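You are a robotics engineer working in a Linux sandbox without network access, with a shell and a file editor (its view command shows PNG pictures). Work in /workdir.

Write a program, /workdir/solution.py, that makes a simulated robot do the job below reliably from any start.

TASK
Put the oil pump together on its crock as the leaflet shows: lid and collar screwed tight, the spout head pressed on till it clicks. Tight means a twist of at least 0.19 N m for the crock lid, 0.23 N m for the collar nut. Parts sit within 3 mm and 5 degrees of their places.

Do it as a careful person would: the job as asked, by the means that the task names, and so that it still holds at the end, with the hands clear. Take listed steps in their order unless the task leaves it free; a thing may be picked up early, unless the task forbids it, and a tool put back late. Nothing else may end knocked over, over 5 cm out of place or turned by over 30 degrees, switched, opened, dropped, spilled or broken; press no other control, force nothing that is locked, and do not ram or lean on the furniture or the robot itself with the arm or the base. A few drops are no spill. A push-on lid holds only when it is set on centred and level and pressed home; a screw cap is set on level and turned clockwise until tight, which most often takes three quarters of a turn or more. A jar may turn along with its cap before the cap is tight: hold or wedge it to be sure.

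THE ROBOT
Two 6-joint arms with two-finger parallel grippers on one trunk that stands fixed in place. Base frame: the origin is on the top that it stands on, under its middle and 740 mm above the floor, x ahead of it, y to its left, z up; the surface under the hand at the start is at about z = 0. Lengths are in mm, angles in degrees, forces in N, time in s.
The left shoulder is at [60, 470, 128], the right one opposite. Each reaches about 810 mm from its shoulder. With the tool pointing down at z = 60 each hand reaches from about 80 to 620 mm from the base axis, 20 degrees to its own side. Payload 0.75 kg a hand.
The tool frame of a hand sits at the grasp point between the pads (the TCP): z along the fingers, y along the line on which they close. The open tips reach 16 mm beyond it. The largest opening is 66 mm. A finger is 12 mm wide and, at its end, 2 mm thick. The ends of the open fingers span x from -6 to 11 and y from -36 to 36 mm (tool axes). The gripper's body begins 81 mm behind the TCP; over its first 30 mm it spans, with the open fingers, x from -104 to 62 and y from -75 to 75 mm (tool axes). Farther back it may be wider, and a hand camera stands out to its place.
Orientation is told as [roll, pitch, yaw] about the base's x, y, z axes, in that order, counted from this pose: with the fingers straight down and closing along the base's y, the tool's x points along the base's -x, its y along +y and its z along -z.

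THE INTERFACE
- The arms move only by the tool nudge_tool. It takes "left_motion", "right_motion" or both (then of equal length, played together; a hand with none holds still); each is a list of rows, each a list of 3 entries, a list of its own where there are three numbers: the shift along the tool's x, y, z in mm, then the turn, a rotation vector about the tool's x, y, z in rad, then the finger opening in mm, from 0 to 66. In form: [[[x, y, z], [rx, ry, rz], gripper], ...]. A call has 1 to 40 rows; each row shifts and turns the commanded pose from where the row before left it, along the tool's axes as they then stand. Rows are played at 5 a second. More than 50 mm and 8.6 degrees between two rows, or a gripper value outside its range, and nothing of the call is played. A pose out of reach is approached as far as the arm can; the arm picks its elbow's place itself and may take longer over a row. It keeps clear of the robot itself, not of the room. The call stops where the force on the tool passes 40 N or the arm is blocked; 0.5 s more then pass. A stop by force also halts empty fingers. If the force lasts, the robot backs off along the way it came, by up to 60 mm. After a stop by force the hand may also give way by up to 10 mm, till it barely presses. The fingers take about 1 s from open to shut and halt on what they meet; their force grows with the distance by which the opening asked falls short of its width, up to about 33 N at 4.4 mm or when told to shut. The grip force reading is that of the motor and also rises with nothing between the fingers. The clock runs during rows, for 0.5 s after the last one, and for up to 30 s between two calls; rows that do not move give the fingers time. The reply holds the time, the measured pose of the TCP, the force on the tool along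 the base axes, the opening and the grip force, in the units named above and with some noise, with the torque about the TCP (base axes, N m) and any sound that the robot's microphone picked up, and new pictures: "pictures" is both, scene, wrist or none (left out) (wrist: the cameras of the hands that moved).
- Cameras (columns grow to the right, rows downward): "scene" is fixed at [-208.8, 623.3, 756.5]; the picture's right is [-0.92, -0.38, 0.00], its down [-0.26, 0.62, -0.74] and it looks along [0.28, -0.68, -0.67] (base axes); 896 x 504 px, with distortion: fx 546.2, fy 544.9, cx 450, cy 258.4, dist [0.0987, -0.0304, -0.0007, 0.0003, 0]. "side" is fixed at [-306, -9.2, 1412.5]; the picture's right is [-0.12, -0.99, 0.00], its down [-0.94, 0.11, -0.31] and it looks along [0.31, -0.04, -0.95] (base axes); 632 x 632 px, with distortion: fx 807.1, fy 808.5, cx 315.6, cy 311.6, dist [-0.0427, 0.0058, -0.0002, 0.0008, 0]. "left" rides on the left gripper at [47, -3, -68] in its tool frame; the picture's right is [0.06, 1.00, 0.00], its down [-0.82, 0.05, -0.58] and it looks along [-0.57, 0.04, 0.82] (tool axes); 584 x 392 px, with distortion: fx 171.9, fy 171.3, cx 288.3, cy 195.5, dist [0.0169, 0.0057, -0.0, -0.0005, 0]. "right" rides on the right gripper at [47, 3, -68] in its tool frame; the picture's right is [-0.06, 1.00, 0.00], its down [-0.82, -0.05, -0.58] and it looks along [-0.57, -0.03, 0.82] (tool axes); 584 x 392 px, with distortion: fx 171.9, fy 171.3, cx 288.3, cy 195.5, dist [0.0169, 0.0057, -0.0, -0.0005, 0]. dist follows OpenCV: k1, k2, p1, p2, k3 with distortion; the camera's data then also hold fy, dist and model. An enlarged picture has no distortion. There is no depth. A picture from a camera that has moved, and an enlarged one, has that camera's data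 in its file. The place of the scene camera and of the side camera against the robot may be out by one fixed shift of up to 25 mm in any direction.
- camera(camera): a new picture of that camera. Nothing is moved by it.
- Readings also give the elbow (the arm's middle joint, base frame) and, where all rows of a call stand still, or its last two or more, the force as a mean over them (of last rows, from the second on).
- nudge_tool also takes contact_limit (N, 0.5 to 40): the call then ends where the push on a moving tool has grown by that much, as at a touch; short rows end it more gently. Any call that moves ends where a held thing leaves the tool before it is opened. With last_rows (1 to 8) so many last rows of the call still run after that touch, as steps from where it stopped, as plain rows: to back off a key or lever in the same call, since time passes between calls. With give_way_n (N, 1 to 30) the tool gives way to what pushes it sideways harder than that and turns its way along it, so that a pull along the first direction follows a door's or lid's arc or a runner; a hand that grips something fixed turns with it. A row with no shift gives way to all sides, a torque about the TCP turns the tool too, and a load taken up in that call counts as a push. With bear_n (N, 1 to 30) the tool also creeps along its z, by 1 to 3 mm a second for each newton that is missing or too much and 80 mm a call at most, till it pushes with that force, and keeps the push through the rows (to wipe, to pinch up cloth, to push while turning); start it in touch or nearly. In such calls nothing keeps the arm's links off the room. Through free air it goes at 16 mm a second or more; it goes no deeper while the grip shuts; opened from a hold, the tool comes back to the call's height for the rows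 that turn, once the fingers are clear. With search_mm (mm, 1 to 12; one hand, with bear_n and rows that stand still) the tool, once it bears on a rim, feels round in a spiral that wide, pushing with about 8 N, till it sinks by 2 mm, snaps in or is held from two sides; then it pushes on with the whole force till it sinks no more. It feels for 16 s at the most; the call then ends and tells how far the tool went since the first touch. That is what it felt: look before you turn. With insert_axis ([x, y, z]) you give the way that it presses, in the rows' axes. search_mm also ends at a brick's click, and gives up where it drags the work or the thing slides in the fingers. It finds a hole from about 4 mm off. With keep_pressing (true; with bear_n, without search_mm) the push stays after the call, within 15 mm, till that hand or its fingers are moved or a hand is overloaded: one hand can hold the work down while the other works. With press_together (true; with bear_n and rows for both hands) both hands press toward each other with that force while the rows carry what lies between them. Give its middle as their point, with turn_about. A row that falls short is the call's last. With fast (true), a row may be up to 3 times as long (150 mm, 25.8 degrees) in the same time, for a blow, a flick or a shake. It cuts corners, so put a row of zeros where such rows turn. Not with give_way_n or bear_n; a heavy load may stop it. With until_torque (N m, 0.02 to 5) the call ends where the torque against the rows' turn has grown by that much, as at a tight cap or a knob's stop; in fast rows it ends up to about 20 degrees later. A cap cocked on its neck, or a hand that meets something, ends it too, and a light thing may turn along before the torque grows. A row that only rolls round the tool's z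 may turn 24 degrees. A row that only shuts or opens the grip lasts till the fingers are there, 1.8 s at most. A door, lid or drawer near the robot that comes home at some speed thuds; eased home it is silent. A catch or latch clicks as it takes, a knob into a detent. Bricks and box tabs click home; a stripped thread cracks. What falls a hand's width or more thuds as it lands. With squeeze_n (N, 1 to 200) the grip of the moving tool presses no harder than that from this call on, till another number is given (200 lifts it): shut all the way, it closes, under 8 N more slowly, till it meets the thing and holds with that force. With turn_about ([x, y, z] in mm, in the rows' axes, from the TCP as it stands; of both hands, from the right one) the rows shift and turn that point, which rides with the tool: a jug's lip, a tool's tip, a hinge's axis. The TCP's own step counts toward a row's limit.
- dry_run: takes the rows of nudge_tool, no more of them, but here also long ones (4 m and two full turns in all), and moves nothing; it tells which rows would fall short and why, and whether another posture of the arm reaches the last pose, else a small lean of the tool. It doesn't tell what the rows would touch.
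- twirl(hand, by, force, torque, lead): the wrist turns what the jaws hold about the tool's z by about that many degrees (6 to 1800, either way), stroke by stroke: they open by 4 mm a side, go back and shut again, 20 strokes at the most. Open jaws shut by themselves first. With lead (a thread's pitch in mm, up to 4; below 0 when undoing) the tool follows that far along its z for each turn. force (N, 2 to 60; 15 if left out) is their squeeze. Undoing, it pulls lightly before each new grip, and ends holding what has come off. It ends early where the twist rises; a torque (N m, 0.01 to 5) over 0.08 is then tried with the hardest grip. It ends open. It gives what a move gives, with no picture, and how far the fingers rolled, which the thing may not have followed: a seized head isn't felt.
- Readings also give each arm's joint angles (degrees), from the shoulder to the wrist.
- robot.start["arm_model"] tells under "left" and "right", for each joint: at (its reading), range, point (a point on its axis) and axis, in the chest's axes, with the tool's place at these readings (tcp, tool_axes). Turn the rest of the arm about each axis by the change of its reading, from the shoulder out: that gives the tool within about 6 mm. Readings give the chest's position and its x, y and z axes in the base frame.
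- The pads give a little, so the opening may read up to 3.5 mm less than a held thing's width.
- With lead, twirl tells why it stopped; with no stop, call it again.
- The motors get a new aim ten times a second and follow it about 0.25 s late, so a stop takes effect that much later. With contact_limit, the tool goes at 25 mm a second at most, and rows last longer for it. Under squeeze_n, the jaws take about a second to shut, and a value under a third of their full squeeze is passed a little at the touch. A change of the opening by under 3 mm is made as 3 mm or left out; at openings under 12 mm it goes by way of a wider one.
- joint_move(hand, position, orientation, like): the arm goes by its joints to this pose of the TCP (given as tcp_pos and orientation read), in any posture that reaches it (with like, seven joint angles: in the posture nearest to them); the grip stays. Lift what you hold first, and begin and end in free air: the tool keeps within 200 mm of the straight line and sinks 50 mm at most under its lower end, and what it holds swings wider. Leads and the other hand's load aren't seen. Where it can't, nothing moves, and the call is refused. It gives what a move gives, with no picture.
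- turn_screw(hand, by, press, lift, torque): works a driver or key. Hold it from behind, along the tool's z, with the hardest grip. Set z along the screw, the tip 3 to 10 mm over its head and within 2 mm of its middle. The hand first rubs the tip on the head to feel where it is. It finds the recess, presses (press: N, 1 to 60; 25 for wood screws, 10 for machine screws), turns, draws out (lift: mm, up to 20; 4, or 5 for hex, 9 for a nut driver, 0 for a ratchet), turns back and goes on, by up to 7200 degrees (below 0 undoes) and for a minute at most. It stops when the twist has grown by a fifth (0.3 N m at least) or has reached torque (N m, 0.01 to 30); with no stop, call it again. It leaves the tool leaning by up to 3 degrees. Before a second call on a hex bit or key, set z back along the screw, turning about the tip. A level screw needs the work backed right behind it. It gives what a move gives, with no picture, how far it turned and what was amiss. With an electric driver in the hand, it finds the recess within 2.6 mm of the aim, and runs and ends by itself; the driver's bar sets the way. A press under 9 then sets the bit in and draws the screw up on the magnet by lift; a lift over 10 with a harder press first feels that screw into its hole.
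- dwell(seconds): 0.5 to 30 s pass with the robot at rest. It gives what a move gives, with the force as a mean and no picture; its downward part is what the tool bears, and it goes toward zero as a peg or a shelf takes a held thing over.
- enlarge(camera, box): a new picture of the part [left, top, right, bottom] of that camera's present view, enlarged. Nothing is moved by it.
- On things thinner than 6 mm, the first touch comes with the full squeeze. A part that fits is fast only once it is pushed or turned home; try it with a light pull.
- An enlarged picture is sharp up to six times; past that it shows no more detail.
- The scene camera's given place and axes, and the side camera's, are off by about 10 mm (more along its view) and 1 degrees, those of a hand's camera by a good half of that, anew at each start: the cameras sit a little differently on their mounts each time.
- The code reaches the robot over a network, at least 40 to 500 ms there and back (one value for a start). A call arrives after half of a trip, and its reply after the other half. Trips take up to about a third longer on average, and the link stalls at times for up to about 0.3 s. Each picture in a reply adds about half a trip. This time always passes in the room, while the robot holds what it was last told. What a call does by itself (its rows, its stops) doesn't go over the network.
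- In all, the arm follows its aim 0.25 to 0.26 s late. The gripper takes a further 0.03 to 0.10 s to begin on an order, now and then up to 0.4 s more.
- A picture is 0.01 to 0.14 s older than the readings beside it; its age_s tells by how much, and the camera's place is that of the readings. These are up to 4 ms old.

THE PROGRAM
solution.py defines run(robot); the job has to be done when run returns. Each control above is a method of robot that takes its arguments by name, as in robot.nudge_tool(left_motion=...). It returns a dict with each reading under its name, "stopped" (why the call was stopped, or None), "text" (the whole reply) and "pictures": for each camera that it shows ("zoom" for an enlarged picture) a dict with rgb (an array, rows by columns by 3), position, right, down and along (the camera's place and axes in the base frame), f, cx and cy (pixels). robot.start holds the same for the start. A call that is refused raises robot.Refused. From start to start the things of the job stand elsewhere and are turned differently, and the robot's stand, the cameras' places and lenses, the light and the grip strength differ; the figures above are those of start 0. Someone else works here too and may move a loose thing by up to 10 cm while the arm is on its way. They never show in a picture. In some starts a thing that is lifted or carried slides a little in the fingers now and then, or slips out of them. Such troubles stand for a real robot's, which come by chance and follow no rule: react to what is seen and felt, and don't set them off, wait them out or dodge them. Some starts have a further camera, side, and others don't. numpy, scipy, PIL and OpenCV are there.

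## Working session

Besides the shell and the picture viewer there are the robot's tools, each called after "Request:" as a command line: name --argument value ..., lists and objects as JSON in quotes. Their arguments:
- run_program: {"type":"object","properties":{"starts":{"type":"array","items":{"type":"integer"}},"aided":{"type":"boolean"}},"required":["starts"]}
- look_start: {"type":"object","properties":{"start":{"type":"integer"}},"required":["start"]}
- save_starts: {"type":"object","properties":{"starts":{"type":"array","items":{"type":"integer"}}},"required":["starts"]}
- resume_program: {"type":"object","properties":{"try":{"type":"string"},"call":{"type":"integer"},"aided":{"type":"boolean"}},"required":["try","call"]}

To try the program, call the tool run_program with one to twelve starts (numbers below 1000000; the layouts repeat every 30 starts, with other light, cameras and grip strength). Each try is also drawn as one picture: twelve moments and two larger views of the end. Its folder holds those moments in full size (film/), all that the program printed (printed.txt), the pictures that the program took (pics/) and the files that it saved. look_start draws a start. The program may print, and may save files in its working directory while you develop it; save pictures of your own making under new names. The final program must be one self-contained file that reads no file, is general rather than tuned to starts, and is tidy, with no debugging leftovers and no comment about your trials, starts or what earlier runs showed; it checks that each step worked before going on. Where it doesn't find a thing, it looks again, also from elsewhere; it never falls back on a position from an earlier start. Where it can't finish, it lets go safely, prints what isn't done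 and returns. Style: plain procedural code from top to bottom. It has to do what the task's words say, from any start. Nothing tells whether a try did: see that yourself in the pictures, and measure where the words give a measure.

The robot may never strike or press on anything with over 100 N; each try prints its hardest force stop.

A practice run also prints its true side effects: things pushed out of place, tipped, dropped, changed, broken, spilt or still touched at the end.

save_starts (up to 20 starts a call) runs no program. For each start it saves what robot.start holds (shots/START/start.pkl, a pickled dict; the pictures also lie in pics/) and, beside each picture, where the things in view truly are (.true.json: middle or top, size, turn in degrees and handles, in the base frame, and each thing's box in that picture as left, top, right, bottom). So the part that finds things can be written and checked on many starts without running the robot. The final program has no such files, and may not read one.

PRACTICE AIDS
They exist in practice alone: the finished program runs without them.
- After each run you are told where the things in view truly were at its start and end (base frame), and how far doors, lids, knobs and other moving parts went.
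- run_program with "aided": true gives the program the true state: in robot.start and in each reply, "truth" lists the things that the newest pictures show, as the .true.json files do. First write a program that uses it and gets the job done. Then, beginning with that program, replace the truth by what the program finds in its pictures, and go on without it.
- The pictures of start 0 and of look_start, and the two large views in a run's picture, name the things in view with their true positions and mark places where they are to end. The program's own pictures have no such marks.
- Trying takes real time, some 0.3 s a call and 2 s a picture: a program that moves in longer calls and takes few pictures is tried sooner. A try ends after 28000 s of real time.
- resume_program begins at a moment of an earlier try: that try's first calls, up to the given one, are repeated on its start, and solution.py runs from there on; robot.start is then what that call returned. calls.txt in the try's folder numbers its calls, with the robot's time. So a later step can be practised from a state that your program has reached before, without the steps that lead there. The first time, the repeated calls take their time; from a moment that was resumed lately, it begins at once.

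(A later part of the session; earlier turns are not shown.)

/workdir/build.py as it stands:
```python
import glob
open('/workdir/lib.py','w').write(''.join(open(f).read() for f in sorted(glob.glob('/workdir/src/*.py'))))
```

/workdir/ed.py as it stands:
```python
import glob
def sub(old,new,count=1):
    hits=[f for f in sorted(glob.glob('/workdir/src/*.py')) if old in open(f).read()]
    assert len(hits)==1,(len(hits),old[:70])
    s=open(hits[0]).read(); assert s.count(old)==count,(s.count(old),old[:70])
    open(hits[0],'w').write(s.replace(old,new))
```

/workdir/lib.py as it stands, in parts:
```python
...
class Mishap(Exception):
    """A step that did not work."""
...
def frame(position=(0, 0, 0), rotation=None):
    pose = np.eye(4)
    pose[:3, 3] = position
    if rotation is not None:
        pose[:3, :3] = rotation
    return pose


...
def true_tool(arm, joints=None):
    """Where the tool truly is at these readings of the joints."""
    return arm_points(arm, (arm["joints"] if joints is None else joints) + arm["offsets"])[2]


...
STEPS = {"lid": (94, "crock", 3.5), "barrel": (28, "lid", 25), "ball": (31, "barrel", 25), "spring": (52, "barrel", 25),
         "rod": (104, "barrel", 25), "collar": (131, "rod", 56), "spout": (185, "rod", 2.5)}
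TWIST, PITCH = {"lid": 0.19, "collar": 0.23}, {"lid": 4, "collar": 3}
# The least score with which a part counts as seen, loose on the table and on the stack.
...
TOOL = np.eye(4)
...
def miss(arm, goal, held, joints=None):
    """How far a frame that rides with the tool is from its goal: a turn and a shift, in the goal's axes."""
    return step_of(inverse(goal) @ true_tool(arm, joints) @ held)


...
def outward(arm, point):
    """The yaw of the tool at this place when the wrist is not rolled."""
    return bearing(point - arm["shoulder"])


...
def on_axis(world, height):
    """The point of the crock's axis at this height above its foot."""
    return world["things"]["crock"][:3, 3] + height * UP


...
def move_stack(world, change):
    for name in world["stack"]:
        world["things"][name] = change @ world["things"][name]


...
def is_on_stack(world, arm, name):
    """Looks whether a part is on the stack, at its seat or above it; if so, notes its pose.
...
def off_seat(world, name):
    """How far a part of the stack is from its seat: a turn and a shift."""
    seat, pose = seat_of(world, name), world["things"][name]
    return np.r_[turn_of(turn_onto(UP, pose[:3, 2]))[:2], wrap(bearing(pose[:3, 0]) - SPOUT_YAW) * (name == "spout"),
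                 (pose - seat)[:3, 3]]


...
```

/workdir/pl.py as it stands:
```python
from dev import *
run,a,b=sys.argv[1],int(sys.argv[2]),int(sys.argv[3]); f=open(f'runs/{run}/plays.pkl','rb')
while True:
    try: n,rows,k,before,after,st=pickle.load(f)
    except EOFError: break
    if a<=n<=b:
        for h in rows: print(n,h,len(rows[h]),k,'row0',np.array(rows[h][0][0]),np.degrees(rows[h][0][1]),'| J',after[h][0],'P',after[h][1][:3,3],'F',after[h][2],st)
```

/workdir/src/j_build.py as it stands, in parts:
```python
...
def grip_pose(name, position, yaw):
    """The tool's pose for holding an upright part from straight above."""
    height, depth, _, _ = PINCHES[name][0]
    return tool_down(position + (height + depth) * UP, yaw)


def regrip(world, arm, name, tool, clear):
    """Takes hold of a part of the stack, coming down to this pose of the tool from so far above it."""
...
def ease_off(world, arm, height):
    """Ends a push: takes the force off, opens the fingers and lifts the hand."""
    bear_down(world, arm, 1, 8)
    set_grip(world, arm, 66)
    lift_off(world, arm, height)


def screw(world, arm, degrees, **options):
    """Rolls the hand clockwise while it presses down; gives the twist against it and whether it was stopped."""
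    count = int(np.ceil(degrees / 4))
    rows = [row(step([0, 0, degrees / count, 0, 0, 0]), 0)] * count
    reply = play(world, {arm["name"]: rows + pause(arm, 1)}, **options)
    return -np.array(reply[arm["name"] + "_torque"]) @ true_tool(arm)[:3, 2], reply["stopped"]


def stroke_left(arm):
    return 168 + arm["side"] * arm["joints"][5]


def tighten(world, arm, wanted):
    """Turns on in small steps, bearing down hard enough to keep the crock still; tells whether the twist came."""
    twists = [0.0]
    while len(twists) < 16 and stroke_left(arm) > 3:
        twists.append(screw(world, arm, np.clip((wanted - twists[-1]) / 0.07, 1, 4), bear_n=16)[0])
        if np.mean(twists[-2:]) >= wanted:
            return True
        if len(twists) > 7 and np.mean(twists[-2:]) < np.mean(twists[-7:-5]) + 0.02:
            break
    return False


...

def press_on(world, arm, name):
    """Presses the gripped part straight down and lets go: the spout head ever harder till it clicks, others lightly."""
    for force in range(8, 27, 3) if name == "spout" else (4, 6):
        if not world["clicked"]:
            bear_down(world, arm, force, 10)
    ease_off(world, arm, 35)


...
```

```bash
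cd /workdir && for r in 034_start13 034_start14 034_start4; do echo $r; grep -A1 "screw [0-9]" runs/$r/trace.txt | grep -v '^--' | grep -v '!!' | cut -c1-110 | paste - - | cut -c1-200 | head -40; done; python pl.py 044_start196 104 130 | cut -c1-220
```

```text
034_start13
[107]   screw 156.0 did 155.6 twist 0.05 [195.  -14.8 138.3] F [-1.6  9.7 10.9] Tq [0.13, 0.27, 0.04]	[108]      yaws crock -90.0 lid 162.0 collar -64.0 [187.0, -20.0]
[109]   screw 156.0 did 156.0 twist 0.04 [196.2 -16.  135.8] F [-1.5  4.5  8.7] Tq [0.26, 0.05, 0.04]	[110]      yaws crock -91.0 lid 5.0 collar -64.0 [187.0, -20.0]
[124]   screw 156.0 did 155.4 twist 0.05 [196.  -16.3 134.4] F [-0.9  8.5 12. ] Tq [0.09, 0.32, 0.04]	[125]      yaws crock -91.0 lid -147.0 collar -64.0 [187.0, -20.0]
[126]   screw 156.0 did 156.0 twist 0.11 [195.3 -15.7 132.4] F [-1.7  7.2  4.5] Tq [-0.48, 0.26, 0.1]	[127]      yaws crock -91.0 lid 57.0 collar -64.0 [188.0, -21.0]
[142]   screw 156.0 did 99.0 twist -0.23 [194.7 -15.8 133.5] F [-1.9  7.1  0.5] Tq [-0.37, -0.12, -0.23]	[143]      yaws crock -91.0 lid -38.0 collar -64.0 [188.0, -21.0]
[144]   screw 4.0 did 1.3 twist 0.16 [195.1 -15.8 133. ] F [ 1.8 -3.3 16. ] Tq [0.66, 0.08, 0.16]	[145]      yaws crock -91.0 lid -39.0 collar -64.0 [188.0, -21.0]
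[146]   screw 2.7 did 2.2 twist 0.23 [195.3 -15.6 132.9] F [-0.7  1.8 16.2] Tq [0.54, 0.1, 0.23]	[147]      yaws crock -91.0 lid -41.0 collar -64.0 [188.0, -21.0]
[148]   screw 1.7 did 2.4 twist 0.14 [195.3 -15.7 132. ] F [ 0.1  1.2 20.2] Tq [0.68, 0.06, 0.15]	[149]      yaws crock -91.0 lid -42.0 collar -64.0 [188.0, -21.0]
[150]   screw 2.9 did 2.0 twist 0.25 [195.3 -15.7 131.9] F [-0.1  2.8 18.9] Tq [0.75, 0.01, 0.26]	[151]      yaws crock -91.0 lid -44.0 collar -64.0 [188.0, -21.0]
[152]   screw 1.5 did 1.3 twist 0.29 [195.3 -15.7 131.9] F [ 0.4  2.3 20.5] Tq [0.84, 0.06, 0.3]	[153]      yaws crock -91.0 lid -45.0 collar -64.0 [188.0, -21.0]
[154]   screw 1.5 did 1.6 twist 0.33 [195.3 -15.7 131.9] F [ 0.4  2.5 20.3] Tq [0.93, 0.06, 0.34]	[155]      yaws crock -91.0 lid -47.0 collar -64.0 [188.0, -21.0]
[156]   screw 1.5 did 1.3 twist 0.33 [195.3 -15.7 131.8] F [-4.5 14.8 14.7] Tq [0.3, -0.25, 0.35]	[157]      yaws crock -91.0 lid -48.0 collar -64.0 [188.0, -21.0]
[158]   screw 1.5 did 1.6 twist 0.28 [195.4 -15.6 131.7] F [-0.9  1.4 24.5] Tq [1.54, -0.19, 0.32]	[159]      yaws crock -91.0 lid -50.0 collar -64.0 [188.0, -21.0]
[160]   screw 1.5 did 1.5 twist 0.38 [195.3 -15.7 131.7] F [-4.9 17.2 14. ] Tq [0.39, -0.27, 0.4]	[161]      yaws crock -91.0 lid -51.0 collar -64.0 [188.0, -21.0]
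[487]   screw 156.0 did 155.3 twist 0.10 [195.8 -16.7 161.4] F [-2.6  9.4  1.4] Tq [-0.44, 0.15, 0.09]	[488]      yaws crock -91.0 lid -51.0 collar -87.0 [188.0, -21.0]
[489]   screw 156.0 did 156.2 twist 0.03 [195.5 -16.5 158.7] F [ 2.5 -6.2 16.8] Tq [0.4, 0.1, 0.03]	[490]      yaws crock -91.0 lid -51.0 collar 117.0 [188.0, -21.0]
[503]   screw 156.0 did 155.7 twist 0.03 [195.9 -17.2 157.2] F [-0.4  1.7 13.1] Tq [0.08, 0.04, 0.03]	[504]      yaws crock -91.0 lid -51.0 collar -38.0 [188.0, -21.0]
[505]   screw 156.0 did 155.9 twist 0.09 [195.3 -16.5 154.4] F [ 1.4 -1.6 16.6] Tq [0.33, 0.11, 0.09]	[506]      yaws crock -91.0 lid -51.0 collar 166.0 [188.0, -21.0]
[518]   screw 156.0 did 155.7 twist 0.12 [195.5 -17.  153.3] F [-1.7 12.1  7.3] Tq [-0.1, 0.19, 0.11]	[519]      yaws crock -91.0 lid -51.0 collar 6.0 [188.0, -22.0]
[533]   screw 156.0 did 127.2 twist -0.26 [196.2 -17.5 156.1] F [0.  2.5 0.3] Tq [-0.33, -0.24, -0.26]	[534]      yaws crock -92.0 lid -52.0 collar -119.0 [188.0, -22.0]
[535]   screw 4.0 did 0.6 twist 0.19 [196.5 -17.6 155.9] F [ 1.7 -5.6 15.4] Tq [0.7, -0.07, 0.21]	[536]      yaws crock -92.0 lid -52.0 collar -119.0 [188.0, -22.0]
[537]   screw 2.6 did 1.8 twist 0.29 [196.6 -17.7 155.7] F [-0.3 -1.2 19.1] Tq [0.62, 0.12, 0.3]	[538]      yaws crock -92.0 lid -52.0 collar -121.0 [188.0, -22.0]
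[539]   screw 1.5 did 1.2 twist 0.32 [196.7 -17.8 155.6] F [ 0.3 -1.2 19.5] Tq [0.59, -0.03, 0.34]	[540]      yaws crock -92.0 lid -53.0 collar -122.0 [188.0, -22.0]
[541]   screw 1.5 did 1.9 twist 0.30 [196.7 -17.8 155.7] F [-1.1  2.6 16.8] Tq [0.58, -0.09, 0.32]	[542]      yaws crock -92.0 lid -54.0 collar -124.0 [188.0, -22.0]
[543]   screw 1.5 did 1.0 twist 0.35 [196.7 -17.8 155.7] F [-1.2  3.4 19.9] Tq [0.49, 0.17, 0.35]	[544]      yaws crock -92.0 lid -55.0 collar -125.0 [188.0, -22.0]
[545]   screw 1.5 did 1.6 twist 0.37 [196.8 -17.9 155.6] F [-0.1  1.2 21.7] Tq [0.48, 0.17, 0.37]	[546]      yaws crock -92.0 lid -56.0 collar -126.0 [188.0, -22.0]
[547]   screw 1.5 did 1.1 twist 0.42 [196.8 -17.9 155.5] F [-1.7  4.9 19.1] Tq [0.44, 0.16, 0.42]	[548]      yaws crock -92.0 lid -57.0 collar -127.0 [188.0, -22.0]
034_start14
[138]   screw 156.0 did 155.5 twist 0.01 [192.7 -15.2 137.7] F [ 1.2  0.8 16.1] Tq [0.48, 0.28, 0.01]	[139]      yaws crock -90.0 lid -98.0 collar -179.0 [187.0, -20.0]
[140]   screw 156.0 did 156.2 twist 0.09 [193.5 -16.3 136.1] F [-0.8  5.3  7.4] Tq [-0.18, 0.02, 0.09]	[141]      yaws crock -91.0 lid 105.0 collar -179.0 [187.0, -20.0]
[153]   screw 156.0 did 155.3 twist 0.05 [192.7 -16.3 134.1] F [ 2.  -6.6 12.3] Tq [0.48, -0.14, 0.05]	[154]      yaws crock -91.0 lid -46.0 collar -179.0 [187.0, -20.0]
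[155]   screw 156.0 did 156.1 twist 0.03 [193.3 -16.7 132.2] F [ 2.8 -4.6 13.7] Tq [0.73, -0.26, 0.03]	[156]      yaws crock -91.0 lid 157.0 collar -179.0 [187.0, -20.0]
[167]   screw 156.0 did 102.3 twist -0.11 [193.5 -16.3 131.8] F [-4.1 11.  -0.5] Tq [-0.24, -0.12, -0.11]	[168]      yaws crock -91.0 lid 58.0 collar -179.0 [187.0, -20.0]
[169]   screw 4.0 did 1.5 twist 0.17 [193.4 -16.3 131.7] F [ 0.8 -7.5 17.7] Tq [1.62, -0.09, 0.19]	[170]      yaws crock -91.0 lid 56.0 collar -179.0 [187.0, -20.0]
[171]   screw 2.6 did 2.0 twist 0.26 [193.3 -16.3 131.6] F [ 1.7 -4.  18.5] Tq [1.24, 0.15, 0.27]	[172]      yaws crock -91.0 lid 54.0 collar -179.0 [187.0, -20.0]
[173]   screw 1.5 did 1.7 twist 0.26 [193.3 -16.3 131.6] F [ 0.6 -4.2 19.1] Tq [1.39, -0.22, 0.29]	[174]      yaws crock -91.0 lid 52.0 collar -179.0 [187.0, -20.0]
[175]   screw 1.5 did 1.3 twist 0.32 [193.3 -16.4 131.6] F [ 0.  -1.4 20.7] Tq [1.21, 0.09, 0.33]	[176]      yaws crock -91.0 lid 51.0 collar -179.0 [187.0, -21.0]
[177]   screw 1.5 did 1.3 twist 0.29 [193.3 -16.4 131.6] F [ 0.  -1.6 19.9] Tq [1.17, 0.12, 0.3]	[178]      yaws crock -91.0 lid 50.0 collar -179.0 [187.0, -21.0]
[179]   screw 1.5 did 1.0 twist 0.34 [193.3 -16.5 131.6] F [ 0.4 -2.5 20.4] Tq [1.16, 0.11, 0.35]	[180]      yaws crock -91.0 lid 49.0 collar -179.0 [187.0, -21.0]
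[181]   screw 1.5 did 1.5 twist 0.32 [193.3 -16.5 131.6] F [ 0.  -0.8 20. ] Tq [1.04, 0.12, 0.33]	[182]      yaws crock -91.0 lid 47.0 collar -179.0 [187.0, -21.0]
[183]   screw 1.5 did 1.6 twist 0.36 [193.3 -16.5 131.6] F [ 0.  -0.5 20.1] Tq [1.07, 0.08, 0.37]	[184]      yaws crock -91.0 lid 46.0 collar -179.0 [187.0, -21.0]
[500]   screw 156.0 did 155.9 twist 0.03 [192.9 -15.4 156.2] F [-4.5 18.4  4.6] Tq [-0.31, -0.21, 0.03]	[501]      yaws crock -91.0 lid 45.0 collar -56.0 [187.0, -21.0]
[514]   screw 156.0 did 155.2 twist 0.09 [193.1 -16.  157. ] F [-3.4 12.7  6.7] Tq [-0.2, 0.02, 0.09]	[515]      yaws crock -92.0 lid 45.0 collar 153.0 [187.0, -21.0]
[527]   screw 156.0 did 155.5 twist 0.07 [193.4 -16.8 155.7] F [ 0.5  1.3 10.2] Tq [0.11, 0.16, 0.07]	[528]      yaws crock -92.0 lid 45.0 collar 3.0 [187.0, -21.0]
[541]   screw 156.0 did 155.4 twist 0.07 [197.1 -16.2 156.3] F [-0.7  7.4  9. ] Tq [0.16, 0.23, 0.06]	[542]      yaws crock -96.0 lid 40.0 collar -146.0 [192.0, -22.0]
[543]   screw 156.0 did 156.3 twist 0.04 [198.3 -18.5 153. ] F [-0.5  7.4 12.3] Tq [0.11, 0.0, 0.04]	[544]      yaws crock -96.0 lid 40.0 collar 58.0 [192.0, -22.0]
[557]   screw 156.0 did 155.6 twist 0.03 [197.8 -18.1 152. ] F [  4.7 -10.4  16.6] Tq [0.39, -0.03, 0.04]	[558]      yaws crock -96.0 lid 40.0 collar -86.0 [192.0, -22.0]
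[573]   screw 156.0 did 16.6 twist -0.07 [198.6 -15.7 155.1] F [-1.5  3.5  0. ] Tq [-0.34, -0.12, -0.07]	[574]      yaws crock -96.0 lid 40.0 collar -98.0 [192.0, -22.0]
[575]   screw 4.0 did 1.8 twist 0.17 [198.5 -15.6 154.8] F [ 2.4 -7.8 15.7] Tq [0.44, 0.32, 0.16]	[576]      yaws crock -96.0 lid 40.0 collar -99.0 [192.0, -22.0]
[577]   screw 2.8 did 2.2 twist 0.24 [198.6 -15.8 154.7] F [ 1.2 -5.7 17.9] Tq [0.5, 0.29, 0.24]	[578]      yaws crock -97.0 lid 40.0 collar -100.0 [192.0, -22.0]
[579]   screw 1.6 did 1.3 twist 0.33 [198.5 -15.7 154.4] F [ 1.9 -2.9 19.2] Tq [0.49, 0.26, 0.33]	[580]      yaws crock -97.0 lid 40.0 collar -101.0 [192.0, -22.0]
[581]   screw 1.5 did 1.1 twist 0.37 [198.6 -15.7 154.3] F [-1.4  3.2 18.8] Tq [0.35, 0.4, 0.36]	[582]      yaws crock -97.0 lid 39.0 collar -102.0 [192.0, -23.0]
034_start4
[111]   screw 156.0 did 155.6 twist 0.08 [186.2 -20.1 138.4] F [-4.3 13.9  1. ] Tq [-0.37, -0.11, 0.08]	[112]      yaws crock -90.0 lid 129.0 collar 173.0 [187.0, -20.0]
[113]   screw 156.0 did 155.8 twist 0.09 [186.2 -19.8 136.4] F [ 1.  -3.7 17.9] Tq [0.43, 0.09, 0.09]	[114]      yaws crock -90.0 lid -28.0 collar 173.0 [187.0, -20.0]
[125]   screw 156.0 did 155.1 twist 0.10 [186.4 -20.4 134.6] F [ 1.6 -8.2 15.2] Tq [0.41, 0.3, 0.1]	[126]      yaws crock -90.0 lid 178.0 collar 173.0 [187.0, -20.0]
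[127]   screw 156.0 did 156.4 twist 0.08 [186.1 -19.7 133.3] F [-1.4  2.3  6. ] Tq [-0.11, 0.04, 0.08]	[128]      yaws crock -90.0 lid 22.0 collar 173.0 [187.0, -20.0]
[137]   screw 156.0 did 79.9 twist -0.23 [186.7 -20.1 132.1] F [-2.4 11.4 -5.1] Tq [-0.22, 0.07, -0.23]	[138]      yaws crock -90.0 lid -57.0 collar 173.0 [187.0, -20.0]
[139]   screw 4.0 did 0.8 twist 0.26 [186.8 -19.8 132.1] F [ 1.3 -7.4 16.7] Tq [1.31, 0.34, 0.26]	[140]      yaws crock -90.0 lid -58.0 collar 173.0 [187.0, -20.0]
[141]   screw 1.7 did 1.9 twist 0.30 [186.7 -19.8 132.2] F [ 0.1 -5.6 18.9] Tq [1.39, 0.17, 0.3]	[142]      yaws crock -90.0 lid -60.0 collar 173.0 [187.0, -20.0]
[143]   screw 1.5 did 1.1 twist 0.38 [186.7 -19.8 132.3] F [ 1.6 -5.5 19.2] Tq [1.37, 0.46, 0.38]	[144]      yaws crock -90.0 lid -61.0 collar 173.0 [187.0, -20.0]
[145]   screw 1.5 did 1.3 twist 0.36 [186.7 -19.8 132.3] F [-0.6  2.8 16.4] Tq [1.18, 0.22, 0.36]	[146]      yaws crock -90.0 lid -62.0 collar 173.0 [187.0, -20.0]
[147]   screw 1.5 did 1.6 twist 0.33 [186.7 -19.8 132.3] F [ 0.2 -3.1 22.4] Tq [1.5, 0.25, 0.33]	[148]      yaws crock -90.0 lid -64.0 collar 173.0 [187.0, -20.0]
[149]   screw 1.5 did 1.3 twist 0.39 [186.7 -19.8 132.3] F [-0.9 -1.3 21.1] Tq [1.38, 0.24, 0.39]	[150]      yaws crock -90.0 lid -65.0 collar 173.0 [187.0, -20.0]
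[483]   screw 156.0 did 155.6 twist 0.03 [186.4 -20.1 160. ] F [-0.5  3.3 10. ] Tq [0.0, 0.05, 0.03]	[484]      yaws crock -90.0 lid -65.0 collar -98.0 [187.0, -20.0]
[485]   screw 156.0 did 156.0 twist 0.05 [186.2 -19.9 156.7] F [-1.3  1.1 14.1] Tq [0.32, 0.1, 0.05]	[486]      yaws crock -90.0 lid -65.0 collar 107.0 [187.0, -21.0]
[499]   screw 156.0 did 155.4 twist 0.06 [185.8 -19.9 157.1] F [-1.3  7.4  2.9] Tq [-0.15, 0.18, 0.05]	[500]      yaws crock -90.0 lid -65.0 collar -52.0 [187.0, -21.0]
[501]   screw 156.0 did 155.7 twist 0.10 [186.1 -20.  154.1] F [1.  0.4 9.5] Tq [0.12, 0.37, 0.09]	[502]      yaws crock -90.0 lid -65.0 collar 150.0 [187.0, -21.0]
[511]   screw 156.0 did 155.3 twist 0.10 [186.7 -20.9 152.1] F [ 2.3 -8.  14.4] Tq [0.16, 0.44, 0.09]	[512]      yaws crock -90.0 lid -65.0 collar 2.0 [187.0, -21.0]
[523]   screw 156.0 did 133.4 twist -0.19 [185.9 -20.2 154.2] F [-1.2  7.5 -0.7] Tq [-0.46, 0.01, -0.19]	[524]      yaws crock -90.0 lid -66.0 collar -126.0 [187.0, -21.0]
[525]   screw 4.0 did 1.5 twist 0.18 [186.1 -20.2 154. ] F [ 0.2 -5.5 15.1] Tq [0.48, 0.1, 0.18]	[526]      yaws crock -90.0 lid -66.0 collar -127.0 [187.0, -21.0]
[527]   screw 2.6 did 2.3 twist 0.31 [186.2 -20.3 153.8] F [ 0.6 -3.6 17.7] Tq [0.43, 0.27, 0.3]	[528]      yaws crock -90.0 lid -66.0 collar -128.0 [187.0, -21.0]
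[529]   screw 1.5 did 1.1 twist 0.30 [186.3 -20.4 153.7] F [ 0.  -2.4 18.5] Tq [0.4, 0.07, 0.3]	[530]      yaws crock -91.0 lid -66.0 collar -129.0 [187.0, -21.0]
[531]   screw 1.5 did 1.5 twist 0.39 [186.5 -20.5 153.6] F [ 0.5 -4.1 19.3] Tq [0.48, 0.05, 0.39]	[532]      yaws crock -91.0 lid -66.0 collar -130.0 [187.0, -21.0]
104 left 2 {} row0 [ 1.9 -0.7 -1.2] [ 0.2  0.4 -0. ] | J [ 75.9  31.1  61.7  -1.   86.9 158.6] P [186.6 -20.8 139.3] F [-3.3 14.5 -5.6] None
105 left 3 {'squeeze_n': 200} row0 [0. 0. 0.] [0. 0. 0.] | J [ 75.9  31.2  61.5  -0.9  87.  158.7] P [186.6 -21.3 140.4] F [-3.1  9.2  0. ] None
106 left 27 {'bear_n': 5, 'until_torque': 0.1} row0 [0. 0. 0.] [0. 0. 4.] | J [75.9 30.8 62.4 -0.8 86.2 55. ] P [185.9 -20.4 139.1] F [ 0.9 -4.2 15.8] None
107 left 27 {'bear_n': 5, 'until_torque': 0.1} row0 [0. 0. 0.] [0. 0. 4.] | J [ 75.2  30.5  63.1  -0.8  84.8 -49. ] P [192.2 -21.1 137.7] F [-1.6 11.5  4.7] None
108 left 27 {'bear_n': 5, 'until_torque': 0.1} row0 [0. 0. 0.] [0. 0. 4.] | J [  75.4   30.6   63.4   -1.    83.9 -152.9] P [192.  -23.3 135.7] F [ 3.4 -9.7 15.9] None
109 left 8 {'bear_n': 1, 'insert_axis': [-0.02775610321253255, -0.014386972727031728, 0.9995111874062275]} row0 [0. 0. 0.] [0. 0. 0.] | J [  75.4   30.7   63.2   -1.    84.1 -152.8] P [192.  -23.3 135.7] F [0.9 1.8 4.7] 
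110 left 3 {'squeeze_n': 200} row0 [0. 0. 0.] [0. 0. 0.] | J [  75.9   30.9   63.1   -0.8   84.7 -153.7] P [186.8 -23.1 133.8] F [-2.5 13.8 -0.8] None
111 left 3 {} row0 [ 0.1 -0.  -5. ] [ 0.  0. -0.] | J [  75.9   31.2   61.8   -0.9   86.6 -153.6] P [186.3 -21.5 138.2] F [-3.3 15.2 -4.5] None
112 left 2 {} row0 [ 1.6  0.6 -5.6] [-0.4  0.8  0.1] | J [  75.8   31.2   61.1   -0.8   86.8 -153.6] P [187.  -23.3 142.3] F [-3.7 12.6 -5.3] None
114 left 41 {} row0 [ 0.1 -0.1 -0.1] [ 0.  -0.  -7.8] | J [ 75.4  31.5  59.4  -1.   88.4 158.5] P [191.8 -23.  148.1] F [-1.1  5.6 -0.2] None
115 left 2 {} row0 [-0.3  0.5  8.5] [-0.4 -0.5 -0.1] | J [ 75.4  31.8  59.4  -1.   87.9 158.8] P [192.2 -24.3 145.4] F [ 0.4 -1.1  4.1] None
116 left 2 {} row0 [-0.9  0.6  4.3] [-0.2 -0.5  0.4] | J [ 75.4  31.9  60.3  -0.8  87.3 158.8] P [191.5 -23.7 140.1] F [ 1.6 -4.4  4.2] None
117 left 2 {} row0 [-0.5 -0.6  2.1] [ 0.2 -0.3  0.2] | J [ 75.4  32.4  60.3  -0.8  87.6 158.3] P [191.1 -22.7 135.3] F [-3.3 13.6 -2.5] None
118 left 2 {} row0 [ 0.7 -1.  -7.7] [ 0.7  1.3 -0.5] | J [ 75.4  32.4  60.5  -0.9  86.9 158.7] P [192.  -24.3 134.7] F [ 1.7 -6.7 -1.2] None
119 left 2 {} row0 [-0.9  0.3 -0.3] [ 0.  -0.   0.3] | J [ 75.4  32.4  60.5  -0.9  86.9 158.7] P [192.  -24.3 134.8] F [  3.5 -14.2   1. ] None
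120 left 2 {} row0 [-1.   0.2 -0.2] [ 0.  -0.   0.1] | J [ 75.4  32.4  60.4  -1.   87.  158.7] P [192.4 -24.1 134.9] F [  3.8 -16.1   1.5] None
121 left 2 {} row0 [-0.7  0.7 -0.1] [-0.1  0.1  0.1] | J [ 75.4  32.3  60.9  -1.1  86.9 158.6] P [192.  -22.8 133.3] F [  5.5 -20.9   2.3] None
122 left 2 {} row0 [ 0.6 -0.2 -1.9] [-0.   0.4 -0.2] | J [ 75.4  31.6  61.9  -1.   85.9 158.5] P [191.8 -22.3 134.8] F [  6.1 -20.6   2.2] None
123 left 2 {} row0 [ 1.7 -0.3  6.4] [-0.4 -0.8 -0.2] | J [ 75.4  31.5  61.6  -0.8  86.6 158.7] P [190.8 -21.4 136.8] F [-2.6  9.9 -2.8] None
124 left 2 {} row0 [ 2.  -1.9  1.8] [0.2 0.1 0.3] | J [ 75.4  31.9  61.   -0.9  86.5 158.7] P [191.3 -23.7 136. ] F [-5.1 17.3 -3.7] None
125 left 3 {'squeeze_n': 200} row0 [0. 0. 0.] [0. 0. 0.] | J [ 75.4  32.   61.   -0.8  86.5 158.6] P [191.1 -23.9 135.9] F [-4.5 17.1  0.9] None
126 left 27 {'bear_n': 5, 'until_torque': 0.1} row0 [0. 0. 0.] [0. 0. 4.] | J [75.3 31.7 61.8 -1.1 85.8 55.2] P [192.4 -22.9 134.5] F [-5.8 22.3  4.3] None
127 left 27 {'bear_n': 5, 'until_torque': 0.1} row0 [0. 0. 0.] [0. 0. 4.] | J [ 73.9  31.8  62.   -1.4  84.3 -48.5] P [207.7 -23.2 132.3] F [2.1 5.9 6.9] None
128 left 8 {'bear_n': 1, 'insert_axis': [0.012770510867252774, -0.026961017814581736, 0.9995549097326224]} row0 [0. 0. 0.] [0. 0. 0.] | J [ 73.9  31.8  62.   -1.4  84.3 -48.6] P [207.6 -23.3 132.3] F [1.5 6.6 3.4] None
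129 left 3 {'squeeze_n': 200} row0 [0. 0. 0.] [0. 0. 0.] | J [ 74.3  31.9  61.8  -1.1  84.6 -49.9] P [202.4 -24.5 132.3] F [-1.  12.1  1.3] None
130 left 3 {} row0 [-0.   0.2 -5. ] [-0.  0. -0.] | J [ 74.5  32.2  61.1  -1.1  85.9 -49.8] P [200.1 -23.4 132.9] F [-1.8 14.4 -6.9] None
```

```bash
cd /workdir && cp -r src src_bak9 && cat > e6.py <<'EOF'
from ed import sub
s=open('src/j_build.py').read()
a=s.index('def tighten('); b=s.index('def press_on(')
new='''def tighten(world, arm, wanted, force, floor):
    """Turns on in small steps, bearing down to keep the crock still; tells whether the twist came with the grip sound."""
    twists, begin = [0.0], true_tool(arm)
    while len(twists) < 16 and stroke_left(arm) > 3:
        twist, stopped = screw(world, arm, np.clip((wanted - twists[-1]) / 0.07, 1, 4), bear_n=force)
        twists.append(twist)
        if stopped or true_tool(arm)[2, 3] < floor or np.hypot(*miss(arm, begin, TOOL)[3:5]) > 3:
            break
        if np.mean(twists[-2:]) >= wanted:
            return True
        if len(twists) > 7 and np.mean(twists[-2:]) < np.mean(twists[-7:-5]) + 0.02:
            break
    return False


def screw_on(world, arm, name):
    """Screws a part that sits on its thread until it is tight.

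    It is gripped anew whenever the wrist is wound up or the hand has strayed. The twist that the part turns freely with
    stands for the wrist's own friction. The hand bears down less where the fingers slide, more where nothing holds."""
    over, clear, drags, force, margin = off_seat(world, name)[5], 30, [0.06], BEARING[name], 0.08
    floor = grip_pose(name, on_axis(world, STEPS[name][0] - 6), 0)[2, 3]
    for _ in range(12):
        position = on_axis(world, STEPS[name][0] + max(over, 0))
        tool = grip_pose(name, position, outward(arm, position) + 160)
        regrip(world, arm, name, tool, clear)
        tight, stroke = False, stroke_left(arm)
        while not tight and stroke_left(arm) > 20 and np.linalg.norm(miss(arm, tool, TOOL)[3:]) < 5:
            twist, stopped = screw(world, arm, min(stroke_left(arm) - 12, 52), bear_n=5, until_torque=0.1)
            drag, height = np.clip(np.median(drags), 0.03, 0.12), true_tool(arm)[2, 3]
            if stopped or twist > drag + 0.12:
                tight = tighten(world, arm, drag + TWIST[name] + margin, force, floor)
                force = np.clip(force + (-2 if height - true_tool(arm)[2, 3] > 2.5 else 2), 6, 18)
                margin = max(margin - 0.01, 0.04)
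            else:
                drags.append(twist)
        over -= PITCH[name] * (stroke - stroke_left(arm)) / 360
        drift = (true_tool(arm) - tool)[:3, 3] * [1, 1, 0]
        strayed = np.linalg.norm(drift) > 2.5
        move_stack(world, frame(strayed * drift))
        clear = 30 if tight or strayed else 6
        ease_off(world, arm, clear + 5)
        if tight:
            return
        if strayed:
            if not is_on_stack(world, arm, name):
                raise Mishap(f"the {name} came off its thread")
            over = off_seat(world, name)[5]
    raise Mishap(f"the {name} does not get tight")


'''
open('src/j_build.py','w').write(s[:a]+new+s[b:])
sub('TWIST, PITCH = {"lid": 0.19, "collar": 0.23}, {"lid": 4, "collar": 3}','TWIST, PITCH, BEARING = {"lid": 0.19, "collar": 0.23}, {"lid": 4, "collar": 3}, {"lid": 16, "collar": 10}')
EOF
python e6.py && python build.py && cat full.py res.py
```

```text
import sys; sys.path.insert(0,'/workdir')
import dev, lib
from dev import *
def run(robot):
    hooks()
    try: lib.run(robot)
    except Exception: log(traceback.format_exc()); print(traceback.format_exc()[-900:])
import sys
# usage: python res.py STEPS run/w_file ...   (STEPS: how many steps to go on for)
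open('/workdir/solution.py','w').write('''import sys; sys.path.insert(0,'/workdir')
import dev, lib
from dev import *
FILES=%r
def run(robot):
    def gap(f):
        w=pickle.load(open('/workdir/runs/'+f+'.pkl','rb'))[0]
        return sum(np.linalg.norm(a['read'][:3,3]+a['bias']-robot.start[h+'_tcp_pos']) for h,a in w['arms'].items())
    f=min(FILES,key=gap); print(f,'%%.1f'%%gap(f)); hooks(); w=again(robot,'/workdir/runs/'+f+'.pkl')
    names=list(lib.STEPS); names=names[names.index(f.split('_')[-2]):][:%d]
    try:
        for n in names:
            if not lib.persist(w,lib.mount,n): print('FAILED',n); break
        lib.persist(w,lib.retire)
    except Exception: log(traceback.format_exc()); print(traceback.format_exc()[-900:])
'''%(sys.argv[2:],int(sys.argv[1])))
```

```bash
cd /workdir && cp full.py solution.py
```

```text
(no output)
```

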